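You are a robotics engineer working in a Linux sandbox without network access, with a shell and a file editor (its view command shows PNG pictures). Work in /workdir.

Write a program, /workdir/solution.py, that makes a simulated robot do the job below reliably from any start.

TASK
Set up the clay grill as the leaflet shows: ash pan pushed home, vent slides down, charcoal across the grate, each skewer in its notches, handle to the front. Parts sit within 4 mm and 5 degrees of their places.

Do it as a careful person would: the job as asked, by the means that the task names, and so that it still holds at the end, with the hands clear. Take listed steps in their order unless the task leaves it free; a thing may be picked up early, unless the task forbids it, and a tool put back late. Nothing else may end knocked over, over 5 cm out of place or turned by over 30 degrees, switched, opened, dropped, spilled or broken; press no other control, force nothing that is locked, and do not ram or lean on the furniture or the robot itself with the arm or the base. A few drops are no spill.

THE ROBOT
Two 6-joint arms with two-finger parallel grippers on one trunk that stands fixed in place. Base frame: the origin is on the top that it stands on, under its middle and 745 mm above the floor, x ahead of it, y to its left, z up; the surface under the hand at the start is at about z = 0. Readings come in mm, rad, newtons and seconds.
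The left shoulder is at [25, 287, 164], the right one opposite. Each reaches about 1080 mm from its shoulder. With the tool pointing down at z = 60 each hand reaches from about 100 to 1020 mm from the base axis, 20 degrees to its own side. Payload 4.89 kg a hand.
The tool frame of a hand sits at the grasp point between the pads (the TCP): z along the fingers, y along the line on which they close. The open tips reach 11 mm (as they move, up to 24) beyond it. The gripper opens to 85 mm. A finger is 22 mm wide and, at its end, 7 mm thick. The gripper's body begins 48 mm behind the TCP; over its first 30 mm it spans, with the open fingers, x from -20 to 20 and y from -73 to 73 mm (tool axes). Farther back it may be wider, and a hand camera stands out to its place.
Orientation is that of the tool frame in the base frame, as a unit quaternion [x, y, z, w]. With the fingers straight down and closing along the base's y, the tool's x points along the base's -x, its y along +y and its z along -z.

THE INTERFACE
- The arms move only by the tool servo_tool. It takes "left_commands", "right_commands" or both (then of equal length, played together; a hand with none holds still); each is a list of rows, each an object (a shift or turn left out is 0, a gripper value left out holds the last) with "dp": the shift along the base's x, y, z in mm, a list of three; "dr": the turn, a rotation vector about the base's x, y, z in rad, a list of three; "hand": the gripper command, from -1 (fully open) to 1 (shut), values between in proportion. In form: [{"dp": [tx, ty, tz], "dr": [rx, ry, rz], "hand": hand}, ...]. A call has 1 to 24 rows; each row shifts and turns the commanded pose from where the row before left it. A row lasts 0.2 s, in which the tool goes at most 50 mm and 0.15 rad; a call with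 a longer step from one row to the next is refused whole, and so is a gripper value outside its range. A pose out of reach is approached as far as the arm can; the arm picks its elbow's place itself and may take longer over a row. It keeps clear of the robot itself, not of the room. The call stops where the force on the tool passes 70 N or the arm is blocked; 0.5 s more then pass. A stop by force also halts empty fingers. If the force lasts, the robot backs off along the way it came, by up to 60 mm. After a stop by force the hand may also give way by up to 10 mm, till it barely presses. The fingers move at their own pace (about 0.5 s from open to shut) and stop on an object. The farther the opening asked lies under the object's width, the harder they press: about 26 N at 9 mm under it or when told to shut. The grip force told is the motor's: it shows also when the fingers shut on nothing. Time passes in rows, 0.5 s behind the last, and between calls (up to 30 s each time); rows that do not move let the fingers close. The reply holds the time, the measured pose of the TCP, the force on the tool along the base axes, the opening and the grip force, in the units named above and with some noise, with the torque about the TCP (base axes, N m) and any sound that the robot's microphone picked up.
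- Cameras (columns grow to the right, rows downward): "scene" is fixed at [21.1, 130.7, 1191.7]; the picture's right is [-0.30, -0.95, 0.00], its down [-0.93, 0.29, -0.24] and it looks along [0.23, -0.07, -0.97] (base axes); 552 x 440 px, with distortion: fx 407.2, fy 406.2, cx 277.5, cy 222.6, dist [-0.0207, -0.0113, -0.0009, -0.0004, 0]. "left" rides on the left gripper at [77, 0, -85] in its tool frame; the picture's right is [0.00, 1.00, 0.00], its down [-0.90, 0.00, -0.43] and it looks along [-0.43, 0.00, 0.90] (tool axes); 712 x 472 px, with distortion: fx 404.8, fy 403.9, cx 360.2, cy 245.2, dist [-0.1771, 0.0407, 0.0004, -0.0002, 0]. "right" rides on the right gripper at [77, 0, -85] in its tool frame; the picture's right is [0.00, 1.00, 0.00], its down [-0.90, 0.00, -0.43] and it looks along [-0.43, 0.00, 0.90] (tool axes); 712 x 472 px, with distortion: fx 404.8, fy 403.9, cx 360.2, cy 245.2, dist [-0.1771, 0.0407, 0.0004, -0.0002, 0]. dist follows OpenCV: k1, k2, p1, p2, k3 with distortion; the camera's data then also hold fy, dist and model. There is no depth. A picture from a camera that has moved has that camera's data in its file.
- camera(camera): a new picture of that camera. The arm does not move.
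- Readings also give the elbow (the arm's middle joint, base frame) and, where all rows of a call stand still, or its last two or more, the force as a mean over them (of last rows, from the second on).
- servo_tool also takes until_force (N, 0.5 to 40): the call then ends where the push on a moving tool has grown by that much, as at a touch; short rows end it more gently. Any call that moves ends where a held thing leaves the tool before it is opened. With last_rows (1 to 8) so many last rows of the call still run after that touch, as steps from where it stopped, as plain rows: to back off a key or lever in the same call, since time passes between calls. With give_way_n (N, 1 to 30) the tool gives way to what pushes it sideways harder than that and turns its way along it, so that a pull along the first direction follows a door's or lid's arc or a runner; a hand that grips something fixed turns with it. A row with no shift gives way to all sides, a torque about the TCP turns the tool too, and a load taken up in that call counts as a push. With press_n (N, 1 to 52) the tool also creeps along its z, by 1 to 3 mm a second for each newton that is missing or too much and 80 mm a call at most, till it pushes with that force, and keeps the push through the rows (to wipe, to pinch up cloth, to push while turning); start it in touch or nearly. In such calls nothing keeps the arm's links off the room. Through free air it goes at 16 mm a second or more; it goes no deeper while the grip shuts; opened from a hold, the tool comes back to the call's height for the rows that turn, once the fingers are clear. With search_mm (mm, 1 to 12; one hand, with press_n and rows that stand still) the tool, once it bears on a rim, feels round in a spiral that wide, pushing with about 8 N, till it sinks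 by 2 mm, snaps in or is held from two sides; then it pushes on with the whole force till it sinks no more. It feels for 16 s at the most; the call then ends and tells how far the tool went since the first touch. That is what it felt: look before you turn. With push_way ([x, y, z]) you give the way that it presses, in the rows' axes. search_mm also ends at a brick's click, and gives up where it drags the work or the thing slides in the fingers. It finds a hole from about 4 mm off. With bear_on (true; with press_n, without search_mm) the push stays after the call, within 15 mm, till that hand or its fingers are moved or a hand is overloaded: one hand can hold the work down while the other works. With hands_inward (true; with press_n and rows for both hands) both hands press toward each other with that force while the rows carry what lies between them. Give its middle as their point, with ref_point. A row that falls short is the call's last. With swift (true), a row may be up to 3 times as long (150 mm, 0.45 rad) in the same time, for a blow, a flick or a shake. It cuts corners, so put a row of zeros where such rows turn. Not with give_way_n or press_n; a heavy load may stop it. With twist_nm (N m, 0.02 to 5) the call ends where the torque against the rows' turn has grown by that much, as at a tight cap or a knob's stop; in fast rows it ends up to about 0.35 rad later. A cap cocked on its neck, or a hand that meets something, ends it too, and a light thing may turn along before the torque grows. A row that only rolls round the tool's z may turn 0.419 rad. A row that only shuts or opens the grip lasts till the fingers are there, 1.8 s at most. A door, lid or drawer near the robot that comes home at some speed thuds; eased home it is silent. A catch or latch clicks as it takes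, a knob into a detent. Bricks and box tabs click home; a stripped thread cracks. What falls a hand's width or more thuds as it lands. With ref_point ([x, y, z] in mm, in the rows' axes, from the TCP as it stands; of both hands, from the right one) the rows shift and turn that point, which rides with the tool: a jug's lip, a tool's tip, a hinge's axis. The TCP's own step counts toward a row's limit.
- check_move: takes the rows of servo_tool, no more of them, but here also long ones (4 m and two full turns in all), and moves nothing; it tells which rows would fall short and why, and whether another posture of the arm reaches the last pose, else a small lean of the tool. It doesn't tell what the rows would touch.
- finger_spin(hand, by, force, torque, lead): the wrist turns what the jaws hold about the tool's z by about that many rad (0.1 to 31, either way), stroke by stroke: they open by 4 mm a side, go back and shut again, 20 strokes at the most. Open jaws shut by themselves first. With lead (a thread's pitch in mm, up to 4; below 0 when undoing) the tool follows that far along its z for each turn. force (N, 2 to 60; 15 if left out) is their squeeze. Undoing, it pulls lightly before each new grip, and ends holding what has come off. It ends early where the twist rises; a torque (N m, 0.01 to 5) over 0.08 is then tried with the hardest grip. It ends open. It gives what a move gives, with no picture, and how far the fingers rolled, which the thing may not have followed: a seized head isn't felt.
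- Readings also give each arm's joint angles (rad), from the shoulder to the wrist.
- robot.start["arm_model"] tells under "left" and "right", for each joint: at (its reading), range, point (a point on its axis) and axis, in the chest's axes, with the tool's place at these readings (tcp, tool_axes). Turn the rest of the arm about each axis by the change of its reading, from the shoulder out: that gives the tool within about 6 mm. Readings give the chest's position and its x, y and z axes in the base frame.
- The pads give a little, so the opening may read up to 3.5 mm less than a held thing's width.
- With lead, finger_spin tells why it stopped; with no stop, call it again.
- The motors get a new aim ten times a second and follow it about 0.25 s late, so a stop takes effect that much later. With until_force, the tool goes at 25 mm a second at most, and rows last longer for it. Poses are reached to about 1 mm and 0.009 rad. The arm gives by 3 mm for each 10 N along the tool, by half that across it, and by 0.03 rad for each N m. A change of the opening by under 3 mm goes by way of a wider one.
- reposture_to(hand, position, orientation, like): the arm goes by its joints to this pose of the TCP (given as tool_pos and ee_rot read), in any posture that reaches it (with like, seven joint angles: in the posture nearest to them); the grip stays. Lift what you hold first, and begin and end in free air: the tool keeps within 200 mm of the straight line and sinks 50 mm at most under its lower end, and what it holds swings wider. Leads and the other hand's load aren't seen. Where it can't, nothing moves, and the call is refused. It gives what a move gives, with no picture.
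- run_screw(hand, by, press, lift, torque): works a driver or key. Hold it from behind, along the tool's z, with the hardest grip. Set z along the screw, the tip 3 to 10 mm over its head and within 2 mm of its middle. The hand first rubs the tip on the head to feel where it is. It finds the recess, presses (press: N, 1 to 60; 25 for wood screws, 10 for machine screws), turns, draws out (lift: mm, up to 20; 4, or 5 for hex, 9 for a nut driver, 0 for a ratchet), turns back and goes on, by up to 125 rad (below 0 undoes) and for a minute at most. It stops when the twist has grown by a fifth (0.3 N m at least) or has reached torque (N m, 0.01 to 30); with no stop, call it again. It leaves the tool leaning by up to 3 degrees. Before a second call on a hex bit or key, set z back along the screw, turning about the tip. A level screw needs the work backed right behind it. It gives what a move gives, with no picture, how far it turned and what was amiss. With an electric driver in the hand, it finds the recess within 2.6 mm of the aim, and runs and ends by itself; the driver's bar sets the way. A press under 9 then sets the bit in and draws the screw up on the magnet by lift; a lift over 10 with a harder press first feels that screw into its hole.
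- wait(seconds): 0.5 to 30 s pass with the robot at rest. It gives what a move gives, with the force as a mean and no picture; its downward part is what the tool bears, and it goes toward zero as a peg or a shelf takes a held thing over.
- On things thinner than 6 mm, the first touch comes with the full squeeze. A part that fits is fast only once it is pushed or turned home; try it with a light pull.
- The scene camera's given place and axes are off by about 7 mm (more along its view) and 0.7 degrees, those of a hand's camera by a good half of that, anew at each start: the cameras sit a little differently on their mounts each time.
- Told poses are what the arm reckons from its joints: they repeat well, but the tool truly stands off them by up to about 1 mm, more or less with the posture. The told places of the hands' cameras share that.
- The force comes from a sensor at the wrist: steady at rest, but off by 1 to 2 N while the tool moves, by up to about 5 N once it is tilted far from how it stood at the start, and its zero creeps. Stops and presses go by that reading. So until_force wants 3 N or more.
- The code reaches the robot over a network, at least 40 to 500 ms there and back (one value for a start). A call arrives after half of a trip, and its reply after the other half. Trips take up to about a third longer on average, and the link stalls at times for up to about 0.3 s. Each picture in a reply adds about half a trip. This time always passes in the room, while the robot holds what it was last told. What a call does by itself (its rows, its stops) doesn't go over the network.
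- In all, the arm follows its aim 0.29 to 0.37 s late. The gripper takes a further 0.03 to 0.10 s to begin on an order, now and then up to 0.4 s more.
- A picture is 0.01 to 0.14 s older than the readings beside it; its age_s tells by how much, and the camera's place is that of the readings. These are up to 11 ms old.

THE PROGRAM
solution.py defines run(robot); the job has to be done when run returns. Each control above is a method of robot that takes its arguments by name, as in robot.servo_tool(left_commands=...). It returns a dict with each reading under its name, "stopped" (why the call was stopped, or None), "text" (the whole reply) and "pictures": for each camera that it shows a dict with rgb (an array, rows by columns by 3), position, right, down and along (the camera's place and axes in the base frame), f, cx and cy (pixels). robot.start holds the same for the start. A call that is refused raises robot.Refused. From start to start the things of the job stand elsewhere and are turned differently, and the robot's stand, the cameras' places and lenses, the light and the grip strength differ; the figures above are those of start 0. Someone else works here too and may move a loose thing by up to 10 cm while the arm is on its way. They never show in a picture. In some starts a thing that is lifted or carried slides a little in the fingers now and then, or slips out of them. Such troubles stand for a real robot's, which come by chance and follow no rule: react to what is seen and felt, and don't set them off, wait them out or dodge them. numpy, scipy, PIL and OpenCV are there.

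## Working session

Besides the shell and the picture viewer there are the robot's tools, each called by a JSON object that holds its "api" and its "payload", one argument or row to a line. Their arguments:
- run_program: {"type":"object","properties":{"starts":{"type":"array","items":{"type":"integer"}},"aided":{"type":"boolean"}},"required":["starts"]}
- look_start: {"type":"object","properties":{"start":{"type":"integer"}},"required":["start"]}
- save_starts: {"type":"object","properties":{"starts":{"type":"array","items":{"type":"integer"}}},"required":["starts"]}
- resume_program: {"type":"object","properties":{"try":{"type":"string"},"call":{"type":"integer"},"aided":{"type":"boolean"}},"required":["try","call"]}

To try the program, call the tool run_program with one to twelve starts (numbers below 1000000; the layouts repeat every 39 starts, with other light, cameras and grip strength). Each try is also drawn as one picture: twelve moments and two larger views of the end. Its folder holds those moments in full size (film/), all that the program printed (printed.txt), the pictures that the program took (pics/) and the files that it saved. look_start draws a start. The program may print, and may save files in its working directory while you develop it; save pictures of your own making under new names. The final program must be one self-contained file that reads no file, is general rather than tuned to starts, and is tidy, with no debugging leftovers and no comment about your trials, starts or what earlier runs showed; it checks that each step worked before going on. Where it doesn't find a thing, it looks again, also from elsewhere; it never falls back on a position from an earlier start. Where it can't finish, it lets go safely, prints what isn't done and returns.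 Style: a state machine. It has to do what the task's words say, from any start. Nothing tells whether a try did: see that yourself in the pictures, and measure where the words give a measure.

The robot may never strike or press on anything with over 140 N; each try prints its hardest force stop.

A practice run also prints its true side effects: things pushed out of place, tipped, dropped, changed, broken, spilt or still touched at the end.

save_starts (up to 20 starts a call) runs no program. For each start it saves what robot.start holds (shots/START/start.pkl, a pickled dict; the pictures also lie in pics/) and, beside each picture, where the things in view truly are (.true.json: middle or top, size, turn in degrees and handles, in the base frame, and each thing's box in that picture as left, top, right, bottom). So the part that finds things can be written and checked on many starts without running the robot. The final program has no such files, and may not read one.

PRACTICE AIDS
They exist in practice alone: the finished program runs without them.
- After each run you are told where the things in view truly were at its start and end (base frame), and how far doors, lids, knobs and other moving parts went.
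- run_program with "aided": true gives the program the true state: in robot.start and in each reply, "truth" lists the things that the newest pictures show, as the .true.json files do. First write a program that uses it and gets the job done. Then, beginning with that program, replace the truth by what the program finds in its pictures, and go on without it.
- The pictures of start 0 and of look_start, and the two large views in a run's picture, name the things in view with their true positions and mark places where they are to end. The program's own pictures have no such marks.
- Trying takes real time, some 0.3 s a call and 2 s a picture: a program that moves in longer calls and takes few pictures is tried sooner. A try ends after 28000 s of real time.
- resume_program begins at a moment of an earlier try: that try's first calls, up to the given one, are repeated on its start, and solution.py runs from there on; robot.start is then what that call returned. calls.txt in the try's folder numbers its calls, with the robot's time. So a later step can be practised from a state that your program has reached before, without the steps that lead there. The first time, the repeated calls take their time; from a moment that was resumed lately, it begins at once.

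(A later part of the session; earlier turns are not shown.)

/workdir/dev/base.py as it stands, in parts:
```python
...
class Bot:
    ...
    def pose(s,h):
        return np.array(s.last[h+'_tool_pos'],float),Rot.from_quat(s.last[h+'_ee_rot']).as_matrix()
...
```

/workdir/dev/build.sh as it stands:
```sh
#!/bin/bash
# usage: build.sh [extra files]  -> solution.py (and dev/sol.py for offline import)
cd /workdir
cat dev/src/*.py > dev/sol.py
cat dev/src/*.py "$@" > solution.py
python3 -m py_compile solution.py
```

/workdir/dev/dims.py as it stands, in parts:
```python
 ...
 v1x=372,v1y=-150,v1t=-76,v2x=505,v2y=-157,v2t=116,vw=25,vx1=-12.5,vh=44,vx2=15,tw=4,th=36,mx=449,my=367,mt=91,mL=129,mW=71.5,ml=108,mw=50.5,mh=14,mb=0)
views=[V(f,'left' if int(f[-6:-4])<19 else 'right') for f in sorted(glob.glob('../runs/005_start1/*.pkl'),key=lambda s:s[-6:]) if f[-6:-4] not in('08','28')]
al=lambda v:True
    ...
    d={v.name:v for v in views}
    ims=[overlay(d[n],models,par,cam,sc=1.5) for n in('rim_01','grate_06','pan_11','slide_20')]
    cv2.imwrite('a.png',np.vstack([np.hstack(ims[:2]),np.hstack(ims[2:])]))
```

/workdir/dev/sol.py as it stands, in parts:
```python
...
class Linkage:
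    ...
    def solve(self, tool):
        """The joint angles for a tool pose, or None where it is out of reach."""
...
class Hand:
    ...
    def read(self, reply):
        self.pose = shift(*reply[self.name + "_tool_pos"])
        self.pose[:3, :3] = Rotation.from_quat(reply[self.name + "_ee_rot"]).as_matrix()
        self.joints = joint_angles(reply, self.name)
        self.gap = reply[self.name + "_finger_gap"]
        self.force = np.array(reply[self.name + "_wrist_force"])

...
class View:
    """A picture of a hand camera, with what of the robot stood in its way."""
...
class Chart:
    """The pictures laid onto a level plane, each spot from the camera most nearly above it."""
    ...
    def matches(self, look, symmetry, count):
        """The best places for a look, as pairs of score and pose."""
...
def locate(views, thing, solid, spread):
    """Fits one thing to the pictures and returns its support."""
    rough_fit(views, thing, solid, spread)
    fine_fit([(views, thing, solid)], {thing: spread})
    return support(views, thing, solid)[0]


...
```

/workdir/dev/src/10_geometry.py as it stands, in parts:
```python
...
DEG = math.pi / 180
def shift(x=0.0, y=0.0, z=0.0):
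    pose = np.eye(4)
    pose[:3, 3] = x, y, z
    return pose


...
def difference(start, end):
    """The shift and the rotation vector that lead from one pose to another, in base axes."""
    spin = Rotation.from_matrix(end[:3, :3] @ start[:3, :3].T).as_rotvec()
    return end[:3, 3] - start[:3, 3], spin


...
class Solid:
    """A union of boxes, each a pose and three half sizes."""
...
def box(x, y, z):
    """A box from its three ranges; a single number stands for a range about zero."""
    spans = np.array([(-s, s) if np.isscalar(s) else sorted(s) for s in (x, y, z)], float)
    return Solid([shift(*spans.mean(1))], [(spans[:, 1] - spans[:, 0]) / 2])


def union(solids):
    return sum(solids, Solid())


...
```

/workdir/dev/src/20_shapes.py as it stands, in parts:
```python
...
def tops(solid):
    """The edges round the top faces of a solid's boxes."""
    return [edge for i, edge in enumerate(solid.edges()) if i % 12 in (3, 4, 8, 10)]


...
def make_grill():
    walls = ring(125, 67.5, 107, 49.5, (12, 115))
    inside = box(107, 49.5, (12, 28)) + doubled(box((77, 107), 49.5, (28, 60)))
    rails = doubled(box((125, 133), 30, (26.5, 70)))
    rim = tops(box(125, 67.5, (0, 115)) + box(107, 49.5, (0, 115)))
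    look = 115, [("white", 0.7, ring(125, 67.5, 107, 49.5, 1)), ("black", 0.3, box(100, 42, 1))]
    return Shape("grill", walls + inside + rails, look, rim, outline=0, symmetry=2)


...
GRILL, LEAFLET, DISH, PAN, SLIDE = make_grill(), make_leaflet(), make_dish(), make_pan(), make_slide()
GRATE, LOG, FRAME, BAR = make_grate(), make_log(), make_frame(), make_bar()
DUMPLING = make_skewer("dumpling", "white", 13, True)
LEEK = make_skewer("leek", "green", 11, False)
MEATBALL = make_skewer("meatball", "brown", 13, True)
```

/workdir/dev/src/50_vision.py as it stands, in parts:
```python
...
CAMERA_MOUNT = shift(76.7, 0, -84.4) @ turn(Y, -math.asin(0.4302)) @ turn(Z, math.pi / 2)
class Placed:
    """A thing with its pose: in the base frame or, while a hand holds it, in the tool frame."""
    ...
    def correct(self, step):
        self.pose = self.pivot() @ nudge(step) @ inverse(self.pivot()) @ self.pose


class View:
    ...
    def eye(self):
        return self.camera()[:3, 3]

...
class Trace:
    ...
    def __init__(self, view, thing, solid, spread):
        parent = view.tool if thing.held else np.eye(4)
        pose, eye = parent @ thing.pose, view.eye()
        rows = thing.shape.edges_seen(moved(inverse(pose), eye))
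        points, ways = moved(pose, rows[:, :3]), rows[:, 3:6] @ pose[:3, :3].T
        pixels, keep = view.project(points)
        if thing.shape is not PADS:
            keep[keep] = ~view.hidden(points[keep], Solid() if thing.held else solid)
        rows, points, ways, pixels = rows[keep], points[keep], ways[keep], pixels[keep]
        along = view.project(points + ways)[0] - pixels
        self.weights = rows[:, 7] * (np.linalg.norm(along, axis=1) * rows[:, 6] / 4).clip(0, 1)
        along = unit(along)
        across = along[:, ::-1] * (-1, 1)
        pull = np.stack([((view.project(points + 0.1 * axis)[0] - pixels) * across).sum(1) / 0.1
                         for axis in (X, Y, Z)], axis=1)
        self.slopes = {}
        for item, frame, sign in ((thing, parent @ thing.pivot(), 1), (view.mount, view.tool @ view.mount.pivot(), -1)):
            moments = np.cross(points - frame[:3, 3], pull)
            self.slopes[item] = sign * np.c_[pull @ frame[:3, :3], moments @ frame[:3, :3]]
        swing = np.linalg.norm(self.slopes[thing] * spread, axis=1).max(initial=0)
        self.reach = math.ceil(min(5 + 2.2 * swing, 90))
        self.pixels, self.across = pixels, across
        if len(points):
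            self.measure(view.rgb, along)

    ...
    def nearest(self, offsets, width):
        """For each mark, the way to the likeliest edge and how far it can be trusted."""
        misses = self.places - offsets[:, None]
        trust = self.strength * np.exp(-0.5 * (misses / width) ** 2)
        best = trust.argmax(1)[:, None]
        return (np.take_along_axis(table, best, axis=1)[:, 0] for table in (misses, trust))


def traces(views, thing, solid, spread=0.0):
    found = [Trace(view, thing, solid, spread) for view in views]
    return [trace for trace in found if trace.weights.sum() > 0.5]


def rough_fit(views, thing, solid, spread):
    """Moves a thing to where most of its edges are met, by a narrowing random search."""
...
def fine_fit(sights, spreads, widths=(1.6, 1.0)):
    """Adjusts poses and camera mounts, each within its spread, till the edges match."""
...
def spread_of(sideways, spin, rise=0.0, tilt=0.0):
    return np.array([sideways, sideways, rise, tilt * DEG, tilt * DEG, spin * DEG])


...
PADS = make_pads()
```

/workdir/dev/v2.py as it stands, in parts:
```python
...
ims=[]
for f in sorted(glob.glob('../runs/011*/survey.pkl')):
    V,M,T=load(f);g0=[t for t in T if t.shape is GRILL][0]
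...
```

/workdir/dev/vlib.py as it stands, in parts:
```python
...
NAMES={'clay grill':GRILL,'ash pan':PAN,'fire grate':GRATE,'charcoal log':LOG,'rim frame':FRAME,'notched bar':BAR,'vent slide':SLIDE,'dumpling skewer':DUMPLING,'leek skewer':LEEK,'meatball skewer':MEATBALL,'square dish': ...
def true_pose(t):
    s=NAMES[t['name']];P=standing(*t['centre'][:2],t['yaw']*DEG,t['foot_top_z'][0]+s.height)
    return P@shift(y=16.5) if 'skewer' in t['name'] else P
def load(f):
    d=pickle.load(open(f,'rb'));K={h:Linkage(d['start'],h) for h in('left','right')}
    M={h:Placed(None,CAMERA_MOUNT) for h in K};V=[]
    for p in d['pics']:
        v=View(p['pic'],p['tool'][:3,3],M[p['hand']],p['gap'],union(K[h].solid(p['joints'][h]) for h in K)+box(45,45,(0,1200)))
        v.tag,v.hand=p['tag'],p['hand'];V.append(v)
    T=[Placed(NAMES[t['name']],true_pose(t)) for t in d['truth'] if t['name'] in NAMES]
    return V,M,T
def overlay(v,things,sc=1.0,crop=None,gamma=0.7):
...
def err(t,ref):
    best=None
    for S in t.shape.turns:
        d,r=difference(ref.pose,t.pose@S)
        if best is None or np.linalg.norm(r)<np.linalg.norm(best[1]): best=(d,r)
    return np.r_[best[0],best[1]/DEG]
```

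View /workdir/dev/a.png

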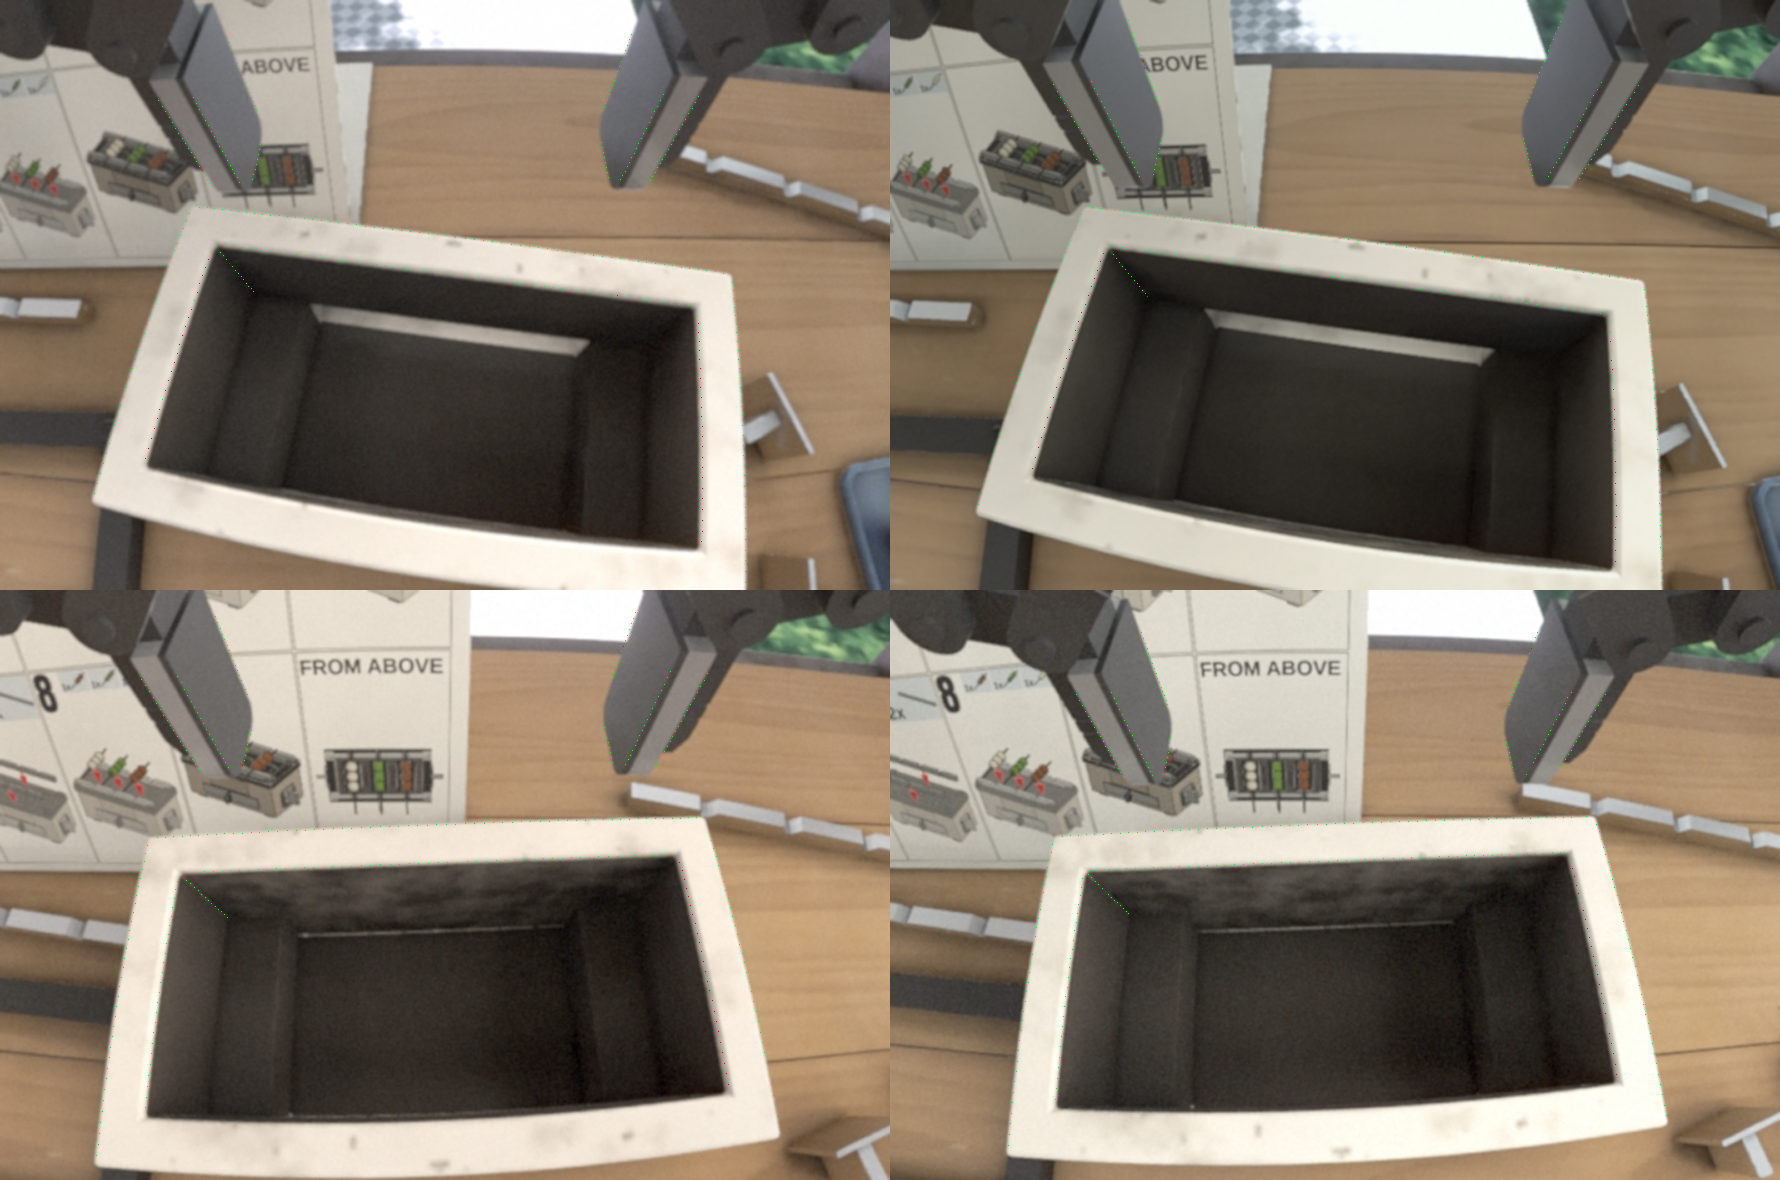

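```bash
cd /workdir; sed -i 's/i % 12 in (3, 4, 8, 10)/i % 12 in (3, 4, 7, 10)/' dev/src/20_shapes.py
python3 - <<'E'
p='/workdir/dev/src/50_vision.py';s=open(p).read()
s=s.replace("        self.pixels, self.across = pixels, across\n","        self.pixels, self.across, self.rows = pixels, across, rows\n")
open(p,'w').write(s)
E
cat >> dev/vlib.py <<'E'
def calibrate(V,M,g0):
    G={}
    for h in M:
        W=[v for v in V if v.hand==h];pads=Placed(PADS,np.eye(4),True)
        rough_fit(W[:3],pads,Solid(),np.array([2.5,2.5,3,0,0,0]));M[h].correct(np.r_[-pads.pose[:3,3],0,0,0]);pads.pose=np.eye(4)
        g=Placed(GRILL,g0.pose);rough_fit(W,g,Solid(),spread_of(4,2))
        fine_fit([(W,g,Solid()),(W[-1:],pads,Solid())],{g:spread_of(5,2,0.3),M[h]:spread_of(3,.4,3,.4)},(4,2.5,1.6,1,1))
        G[h]=g
    return G
def edge_offsets(items,width=2.0,show=10):
    """items: (views,thing,solid); per straight edge (folded by symmetry) the offset in mm in the thing's frame"""
    acc={}
    for W,t,solid in items:
        for v in W:
            for tr in traces([v],t,solid,1e-9):
                m,k=tr.nearest(np.zeros(len(tr.weights)),width)
                S=tr.slopes[t][:,:3]@t.pose[:3,:3]
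                for row,s,mi,ki,w in zip(tr.rows,S,m,k,tr.weights):
                    ax=np.abs(row[3:6]).argmax();p=row[:3].copy();sg=np.where(p<0,-1,1)
                    if row[8]!=0: continue
                    if len(t.shape.turns)==1 and t.shape is not PADS:
                        sg[{PAN:1,SLIDE:0}.get(t.shape,1)]=1
                    if t.shape is PADS: sg[0]=sg[2]=1
                    p=p*sg;p[ax]=np.nan
                    acc.setdefault(tuple('.' if np.isnan(x) else round(float(x),1) for x in p),[]).append([*(s*sg),mi,ki*w,w])
    for key,A in sorted(acc.items(),key=lambda kv:-len(kv[1]))[:show]:
        A=np.array(A);S=A[:,:3].copy();S[:,key.index('.')]=0;w=A[:,4]
        x=np.zeros(3)
        for _ in range(5):
            ww=w/(1+((A[:,3]-S@x)/0.6)**2);x=np.linalg.solve(S.T@(S*ww[:,None])+np.eye(3)*3,S.T@(ww*A[:,3]))
        print('   ',key,len(A),'trust',round(w.sum()/A[:,5].sum(),2),'offset',x,'res',round(float(np.median(abs(A[:,3]-S@x))),2))
E
cat > dev/v3.py <<'E'
from vlib import *
I=[];P=[];E=[]
for f in sorted(glob.glob('../runs/011*/survey.pkl')):
    V,M,T=load(f);g0=[t for t in T if t.shape is GRILL][0]
    G=calibrate(V,M,g0)
    for h in M:
        W=[v for v in V if v.hand==h];I.append((W,G[h],Solid()));P.append((W,Placed(PADS,np.eye(4),True),Solid()))
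        d,r=difference(CAMERA_MOUNT,M[h].pose);E.append(np.r_[d,r/DEG,err(G[h],g0)])
print(np.mean(E,0),np.std(E,0))
edge_offsets(I);edge_offsets(P)
E
dev/build.sh; cd dev; python3 v3.py
```

```text
[ 0.97  0.91 -1.2  -0.1  -0.    0.   -0.05 -0.19 -0.52  0.    0.    0.25] [2.62 2.29 3.42 0.15 0.31 0.22 0.49 0.7  0.47 0.   0.   0.28]
    ('.', 67.5, 115.0) 7040 trust 0.91 offset [ 0.   -0.02  0.43] res 0.15
    ('.', 49.5, 115.0) 6382 trust 0.94 offset [ 0.  -0.2 -0.6] res 0.18
    (125.0, '.', 115.0) 2934 trust 0.84 offset [-0.05  0.    0.63] res 0.27
    (107.0, '.', 115.0) 2295 trust 0.86 offset [-0.38  0.   -0.53] res 0.32
    (11.0, 42.5, '.') 3672 trust 0.62 offset [-0.71  0.56  0.  ] res 0.26
    (11.0, 49.5, '.') 3672 trust 0.86 offset [-0.82  0.37  0.  ] res 0.2
    (-11.0, 42.5, '.') 3264 trust 0.88 offset [-1.11  0.69  0.  ] res 0.22
    ('.', 42.5, 10.2) 1632 trust 0.81 offset [0.  0.6 0.8] res 0.32
```

```bash
cd /workdir; python3 - <<'E'
p='/workdir/dev/src/20_shapes.py';s=open(p).read()
s=s.replace("box(107, 49.5, (0, 115)))","box(106.6, 49.3, (0, 114)))")
open(p,'w').write(s)
E
cat > dev/v4.py <<'E'
from vlib import *
R={}
for f in sorted(glob.glob('../runs/011*/survey.pkl')):
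    V,M,T=load(f);g0=[t for t in T if t.shape is GRILL][0]
    G=calibrate(V,M,g0);known=[G['left']];t0=time.time()
    for shape,n,cell in((LEAFLET,1,6),(FRAME,1,3),(PAN,1,3),(GRATE,1,3),(LOG,3,3),(BAR,2,2),(DUMPLING,1,2),(LEEK,1,2),(MEATBALL,1,2),(DISH,1,4),(SLIDE,2,1.5)):
        t1=time.time()
        solid=union(k.solid() for k in known)
        ch=Chart(V,((0,800),(-860,620)),shape.look[0],cell,solid);t2=time.time()
        new=[]
        for sc,P in ch.matches(shape.look[1],len(shape.turns),n+3):
            sk='skewer' in shape.name
            t=Placed(shape,P@shift(z=shape.height+3*sk))
            s=locate(V,t,solid,spread_of(3,3 if shape in(LOG,SLIDE) or sk else 1.5,2*sk))
            e=min((err(t,r) for r in T if r.shape is shape),key=lambda e:np.linalg.norm(e[:2]),default=np.full(6,99))
            ok=np.linalg.norm(e[:2])<5 and abs(e[5])<6
            R.setdefault(shape.name,[]).append([ok,sc,s,*e[[0,1,2,5]],t2-t1,time.time()-t2])
            if len(new)<n:
                new.append(t)
                if not ok: print(f[8:20],shape.name,'top is wrong',round(sc,2),round(s,2),e,t.pose[:2,3])
        known+=new
    print(f,round(time.time()-t0,1))
for k,A in R.items():
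    A=np.array(A);g=A[A[:,0]==1];b=A[A[:,0]==0]
    print(k.ljust(16),len(g),'score',np.percentile(g[:,1],[0,15,50]),'sup',np.percentile(g[:,2],[0,15,50]),'| bad',np.sort(b[:,1])[-3:],np.sort(b[:,2])[-3:],'rms',np.sqrt((g[:,3:7]**2).mean(0)),'t',A[:,7:].max(0))
E
dev/build.sh; cd dev; python3 v4.py
```

```text
011_start0/s dumpling skewer top is wrong 0.85 0.12 [469.26 203.56  -3.36   0.     0.    86.38] [ 803.72 -171.29]
011_start0/s meatball skewer top is wrong 0.64 0.79 [ -0.48   0.97   1.09   0.     0.   179.69] [ 330.98 -321.88]
../runs/011_start0/survey.pkl 19.3
011_start12/ leaflet top is wrong 1.13 0.39 [ 121.39 -111.6     0.      0.      0.     89.97] [799.39 130.4 ]
011_start12/ dumpling skewer top is wrong 0.84 0.83 [   0.35    0.14    1.77   -0.     -0.   -179.77] [ 390.43 -346.15]
011_start12/ leek skewer top is wrong 0.94 0.85 [  -0.19    0.44    1.04   -0.     -0.   -179.79] [ 401.89 -396.85]
011_start12/ meatball skewer top is wrong 0.77 0.83 [  0.29   0.64   1.88   0.     0.   179.57] [ 382.46 -285.59]
../runs/011_start12/survey.pkl 18.0
011_start19/ leaflet top is wrong 1.11 0.47 [  95.65 -109.89    0.      0.      0.     90.07] [794.65 170.11]
011_start19/ dumpling skewer top is wrong 0.91 0.83 [   1.67    0.3     1.37   -0.     -0.   -179.98] [ 443.17 -314.7 ]
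011_start19/ meatball skewer top is wrong 0.83 0.79 [   1.61    0.4     1.74   -0.     -0.   -179.91] [ 443.11 -262.6 ]
011_start19/ vent slide top is wrong 0.69 0.46 [-224.58  359.82    0.      0.      0.     61.87] [158.42 204.82]
../runs/011_start19/survey.pkl 18.3
011_start22/ leaflet top is wrong 0.97 0.64 [ 2.46  7.65  0.    0.    0.   -1.13] [628.46 293.65]
011_start22/ dumpling skewer top is wrong 0.87 0.82 [ -0.85  -0.16   2.39   0.     0.   179.97] [ 380.64 -263.58]
011_start22/ leek skewer top is wrong 0.95 0.88 [  -0.23    0.46    5.55   -0.     -0.   -179.58] [ 356.1  -385.32]
011_start22/ meatball skewer top is wrong 0.82 0.78 [ -0.46  -0.17   2.46   0.     0.   179.9 ] [ 379.03 -211.59]
../runs/011_start22/survey.pkl 17.7
011_start29/ leaflet top is wrong 1.2 0.49 [ -2.27 -11.16   0.     0.     0.    -3.45] [696.73 -31.16]
../runs/011_start29/survey.pkl 14.8
011_start34/ leaflet top is wrong 1.22 0.43 [-5.1  -3.48  0.    0.    0.   -1.12] [686.9    4.52]
../runs/011_start34/survey.pkl 14.9
011_start37/ leaflet top is wrong 1.15 0.6 [ 2.45 -6.76  0.    0.    0.   -0.08] [689.45 296.24]
011_start37/ meatball skewer top is wrong 0.86 0.82 [ -0.29  -0.35   2.12   0.     0.   179.79] [ 412.84 -267.78]
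../runs/011_start37/survey.pkl 19.3
011_start6/s leaflet top is wrong 1.22 0.65 [2.84 5.85 0.   0.   0.   0.32] [640.84 205.85]
011_start6/s meatball skewer top is wrong 0.79 0.86 [   0.39   -1.1     0.99   -0.     -0.   -179.84] [ 465.58 -393.25]
011_start6/s vent slide top is wrong 0.68 0.39 [-224.42  417.      0.      0.      0.     29.23] [106.58 152.  ]
../runs/011_start6/survey.pkl 18.2
leaflet          3 score [1.02 1.02 1.02] sup [0.44 0.5  0.64] | bad [1.2  1.22 1.22] [0.64 0.65 0.71] rms [1.8  1.87 0.   1.56] t [0.26 0.91]
rim frame        8 score [0.94 0.95 0.96] sup [0.96 0.97 0.98] | bad [0.52 0.52 0.53] [0.76 0.77 0.79] rms [0.57 0.49 0.   0.3 ] t [0.2  1.49]
ash pan          8 score [0.92 0.93 0.94] sup [0.81 0.82 0.84] | bad [0.83 0.83 0.84] [0.69 0.7  0.71] rms [0.51 0.53 0.   0.32] t [0.22 2.65]
grate            8 score [0.76 0.8  0.83] sup [0.99 0.99 0.99] | bad [0.64 0.64 0.66] [0.8  0.81 0.81] rms [0.55 0.55 0.   0.25] t [0.24 1.23]
log              24 score [0.83 0.92 0.94] sup [0.97 0.98 0.98] | bad [0.69 0.71 0.71] [0.73 0.75 0.78] rms [0.84 0.75 0.   0.29] t [0.23 1.2 ]
notched bar      16 score [0.92 0.92 0.94] sup [0.85 0.9  0.94] | bad [0.85 0.85 0.86] [0.82 0.83 0.87] rms [0.57 0.53 0.   0.31] t [0.28 2.7 ]
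dumpling skewer  4 score [0.9  0.9  0.92] sup [0.97 0.97 0.98] | bad [0.85 0.87 0.91] [0.82 0.83 0.83] rms [0.66 0.9  2.   0.13] t [0.26 1.31]
leek skewer      6 score [0.96 0.96 0.96] sup [0.98 0.98 0.98] | bad [0.62 0.94 0.95] [0.81 0.85 0.88] rms [1.18 1.08 2.84 0.14] t [0.24 1.28]
meatball skewer  2 score [0.8  0.8  0.81] sup [0.98 0.98 0.98] | bad [0.82 0.83 0.86] [0.82 0.83 0.86] rms [1.05 0.71 2.37 0.1 ] t [0.24 1.38]
dish             8 score [0.6  0.65 0.75] sup [0.95 0.95 0.97] | bad [0.53 0.54 0.58] [0.68 0.69 0.71] rms [0.83 1.1  0.   0.25] t [0.15 0.88]
vent slide       15 score [0.68 0.7  0.77] sup [0.87 0.91 0.93] | bad [0.68 0.69 0.69] [0.48 0.51 0.54] rms [0.51 0.84 0.   0.36] t [0.39 2.34]
```

```bash
cd /workdir; cat >> dev/vlib.py <<'E'
def load_old(files):
    M={h:Placed(None,CAMERA_MOUNT) for h in('left','right')};V=[];T={}
    for f,h in files:
        d=pickle.load(open(f,'rb'));s=d['state']
        v=View(d['pic'],s[h+'_tool_pos'],M[h],s[h+'_finger_gap'],Solid());v.tag=f.split('/')[-1][:-4];v.hand=h;V.append(v)
        for t in d['truth']:
            if t['name'] in NAMES: T[(t['name'],tuple(t['centre']))]=Placed(NAMES[t['name']],true_pose(t))
    return V,M,list(T.values())
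E
cat > dev/v5.py <<'E'
from vlib import *
I={}
sets=[load(f) for f in sorted(glob.glob('../runs/011*/survey.pkl'))[:4]]
old=load_old([(f,'left' if int(f[-6:-4])<19 else 'right') for f in sorted(glob.glob('../runs/005_start1/*.pkl'),key=lambda s:s[-6:]) if f[-6:-4] not in('08','28')])
for V,M,T in sets+[old]:
    g0=[t for t in T if t.shape is GRILL][0]
    G=calibrate(V,M,g0)
    for h in M:
        W=[v for v in V if v.hand==h]
        for t in T:
            if t.shape is GRILL: continue
            solid=union(o.solid() for o in T if o is not t and o.shape is not DISH)
            u=Placed(t.shape,t.pose);s=locate(W,u,solid,spread_of(1.5,0.7,1.0*('skewer' in t.shape.name)))
            if s>0.6: I.setdefault(t.shape,[]).append((W,u,solid))
for k,v in I.items():
    print(k.name);edge_offsets(v,width=4 if k is LEAFLET else 2,show={GRATE:6,FRAME:10,PAN:12,SLIDE:12,LOG:4,BAR:8}.get(k,4))
V,M,T=old;d={v.tag:v for v in V}
TT=[u for v in I.values() for W,u,s in v if W[0] in V and W[0].hand=='left'];TR=[u for v in I.values() for W,u,s in v if W[0] in V and W[0].hand=='right']
ims=[overlay(d['rim_01'],TT,1.5,(60,60,652,400)),overlay(d['pan_11'],TT,1.5,(60,60,652,400)),overlay(d['slide_20'],TR,3,(200,10,496,310))[:510],overlay(d['skew_22'],TR,1.5,(0,60,592,400))]
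cv2.imwrite('a.png',np.vstack([np.hstack(ims[:2]),np.hstack(ims[2:4])]))
E
cd dev; python3 v5.py
```

```text
ash pan
    (75.0, '.', 16.0) 6164 trust 0.91 offset [0.29 0.   0.4 ] res 0.26
    ('.', -48.0, 30.0) 3480 trust 0.56 offset [ 0.    1.76 -0.11] res 0.42
    ('.', 72.0, 16.0) 3386 trust 0.9 offset [ 0.   -0.44  0.22] res 0.25
    (75.0, '.', 0.0) 2600 trust 0.54 offset [-0.06  0.    0.23] res 0.63
    ('.', -46.0, 30.0) 2106 trust 0.89 offset [ 0.    0.23 -0.05] res 0.42
    ('.', 72.0, 0.0) 1916 trust 0.37 offset [ 0.   -0.35 -0.02] res 1.53
    ('.', -48.0, 0.0) 449 trust 0.4 offset [ 0.   -0.39 -0.28] res 1.65
    (80.0, -46.0, '.') 413 trust 0.75 offset [-0.04  0.17  0.  ] res 0.97
    (75.0, 72.0, '.') 394 trust 0.57 offset [-0.05 -0.24  0.  ] res 0.66
    (80.0, -48.0, '.') 362 trust 0.44 offset [-0.32  0.2   0.  ] res 1.26
    (4.0, '.', 27.0) 279 trust 0.89 offset [-0.22  0.   -0.09] res 0.27
    (4.0, -72.0, '.') 263 trust 0.83 offset [-0.42  0.52  0.  ] res 0.3
grate
    ('.', 48.0, 6.0) 1505 trust 0.88 offset [ 0.    0.04 -0.13] res 0.23
    ('.', 48.0, 0.0) 1271 trust 0.88 offset [0.   0.09 0.69] res 0.25
    (63.4, '.', 6.0) 818 trust 0.94 offset [-0.22  0.    0.28] res 0.23
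    (68.6, '.', 6.0) 815 trust 0.93 offset [0.34 0.   0.28] res 0.19
    (85.4, '.', 6.0) 796 trust 0.94 offset [-0.24  0.    0.26] res 0.22
    (90.6, '.', 6.0) 795 trust 0.93 offset [0.32 0.   0.26] res 0.19
log
    (20.6, '.', 0.0) 4748 trust 0.92 offset [-0.13  0.   -0.02] res 0.2
    (10.3, '.', 17.8) 1870 trust 0.9 offset [-0.12  0.   -0.26] res 0.3
    ('.', 42.0, 17.8) 693 trust 0.9 offset [ 0.   -0.16 -0.48] res 0.25
    (19.1, 42.0, '.') 267 trust 0.84 offset [-0.67 -0.35  0.  ] res 0.31
vent slide
    (-15.0, '.', 44.0) 2760 trust 0.93 offset [-0.21  0.    0.25] res 0.22
    ('.', 5.0, 33.0) 2339 trust 0.9 offset [ 0.   -0.14  0.32] res 0.31
    (-12.0, '.', 44.0) 2293 trust 0.91 offset [0.27 0.   0.09] res 0.29
    (-12.0, 25.0, '.') 2002 trust 0.74 offset [ 0.05 -0.2   0.  ] res 0.38
    (-15.0, 25.0, '.') 1853 trust 0.71 offset [ 0.08 -0.19  0.  ] res 0.4
    (-15.0, '.', 0.0) 925 trust 0.52 offset [0.25 0.   0.71] res 0.61
    (15.0, 5.0, '.') 809 trust 0.49 offset [-0.59 -0.37  0.  ] res 0.73
    (-12.0, '.', 0.0) 641 trust 0.56 offset [-0.3   0.    0.43] res 0.56
    ('.', 5.0, 9.0) 597 trust 0.38 offset [ 0.    0.22 -0.19] res 1.34
    (15.0, '.', 33.0) 423 trust 0.88 offset [-0.48  0.    0.22] res 0.25
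    ('.', 25.0, 44.0) 252 trust 0.86 offset [0.   0.06 0.02] res 0.35
    (-12.0, '.', 33.0) 176 trust 0.85 offset [0.17 0.   0.  ] res 0.47
rim frame
    ('.', 71.5, 15.0) 2011 trust 0.93 offset [ 0.   -0.02  0.35] res 0.22
    ('.', 49.5, 12.0) 1855 trust 0.81 offset [0.   0.24 0.35] res 0.31
    ('.', 49.5, 15.0) 1548 trust 0.92 offset [0.   0.08 0.38] res 0.2
    ('.', 71.5, 0.0) 1393 trust 0.89 offset [ 0.   -0.24  0.29] res 0.25
    (129.0, '.', 15.0) 797 trust 0.9 offset [-0.07  0.    0.7 ] res 0.24
    ('.', 71.5, 12.0) 754 trust 0.91 offset [0.   0.1  0.26] res 0.13
    (107.0, '.', 12.0) 746 trust 0.81 offset [0.03 0.   0.75] res 0.32
    (129.0, '.', 0.0) 665 trust 0.87 offset [0.15 0.   0.91] res 0.36
    (107.0, '.', 15.0) 621 trust 0.88 offset [0.07 0.   0.53] res 0.31
    (127.0, '.', 25.0) 177 trust 0.93 offset [-0.21  0.   -0.32] res 0.23
notched bar
    ('.', 6.0, 16.0) 11553 trust 0.94 offset [ 0.    0.3  -0.03] res 0.23
    ('.', 6.0, 0.0) 5300 trust 0.54 offset [ 0.   -0.1   0.91] res 0.92
    ('.', 6.0, 9.0) 3324 trust 0.9 offset [0.   0.42 0.26] res 0.35
    (123.0, 6.0, '.') 499 trust 0.64 offset [-0.17  0.03  0.  ] res 0.58
    (59.3, '.', 16.0) 486 trust 0.68 offset [-0.11  0.    0.27] res 0.36
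    (6.7, '.', 16.0) 472 trust 0.69 offset [0.11 0.   0.37] res 0.3
    (123.0, '.', 16.0) 462 trust 0.93 offset [0.22 0.   0.18] res 0.19
    (72.7, '.', 16.0) 434 trust 0.74 offset [0.14 0.   0.37] res 0.3
dumpling skewer
    ('.', -105.0, 0.0) 55 trust 0.87 offset [ 0.   -0.23 -0.12] res 0.28
leek skewer
    ('.', 39.0, 7.0) 72 trust 0.9 offset [ 0.   -0.18  0.17] res 0.31
    ('.', -39.0, 7.0) 66 trust 0.72 offset [0.   0.15 0.21] res 0.29
    ('.', -105.0, 0.0) 46 trust 0.85 offset [ 0.   -0.06 -0.08] res 0.31
meatball skewer
    ('.', -105.0, 0.0) 67 trust 0.77 offset [ 0.   -0.4   0.05] res 0.34
dish
    (82.5, '.', 10.0) 1809 trust 0.88 offset [0.29 0.   0.33] res 0.41
    ('.', 92.5, 10.0) 1790 trust 0.91 offset [ 0.    0.35 -0.13] res 0.28
leaflet
    ('.', -96.5, 0.0) 372 trust 0.93 offset [ 0.   -0.41  0.92] res 0.45
    (210.0, -87.1, '.') 13 trust 0.78 offset [-0.07 -0.07  0.  ] res 1.27
    (210.0, -91.8, '.') 12 trust 0.83 offset [ 0.01 -0.02  0.  ] res 1.14
    (210.0, -82.4, '.') 12 trust 0.72 offset [ 0.01 -0.05  0.  ] res 1.73
```

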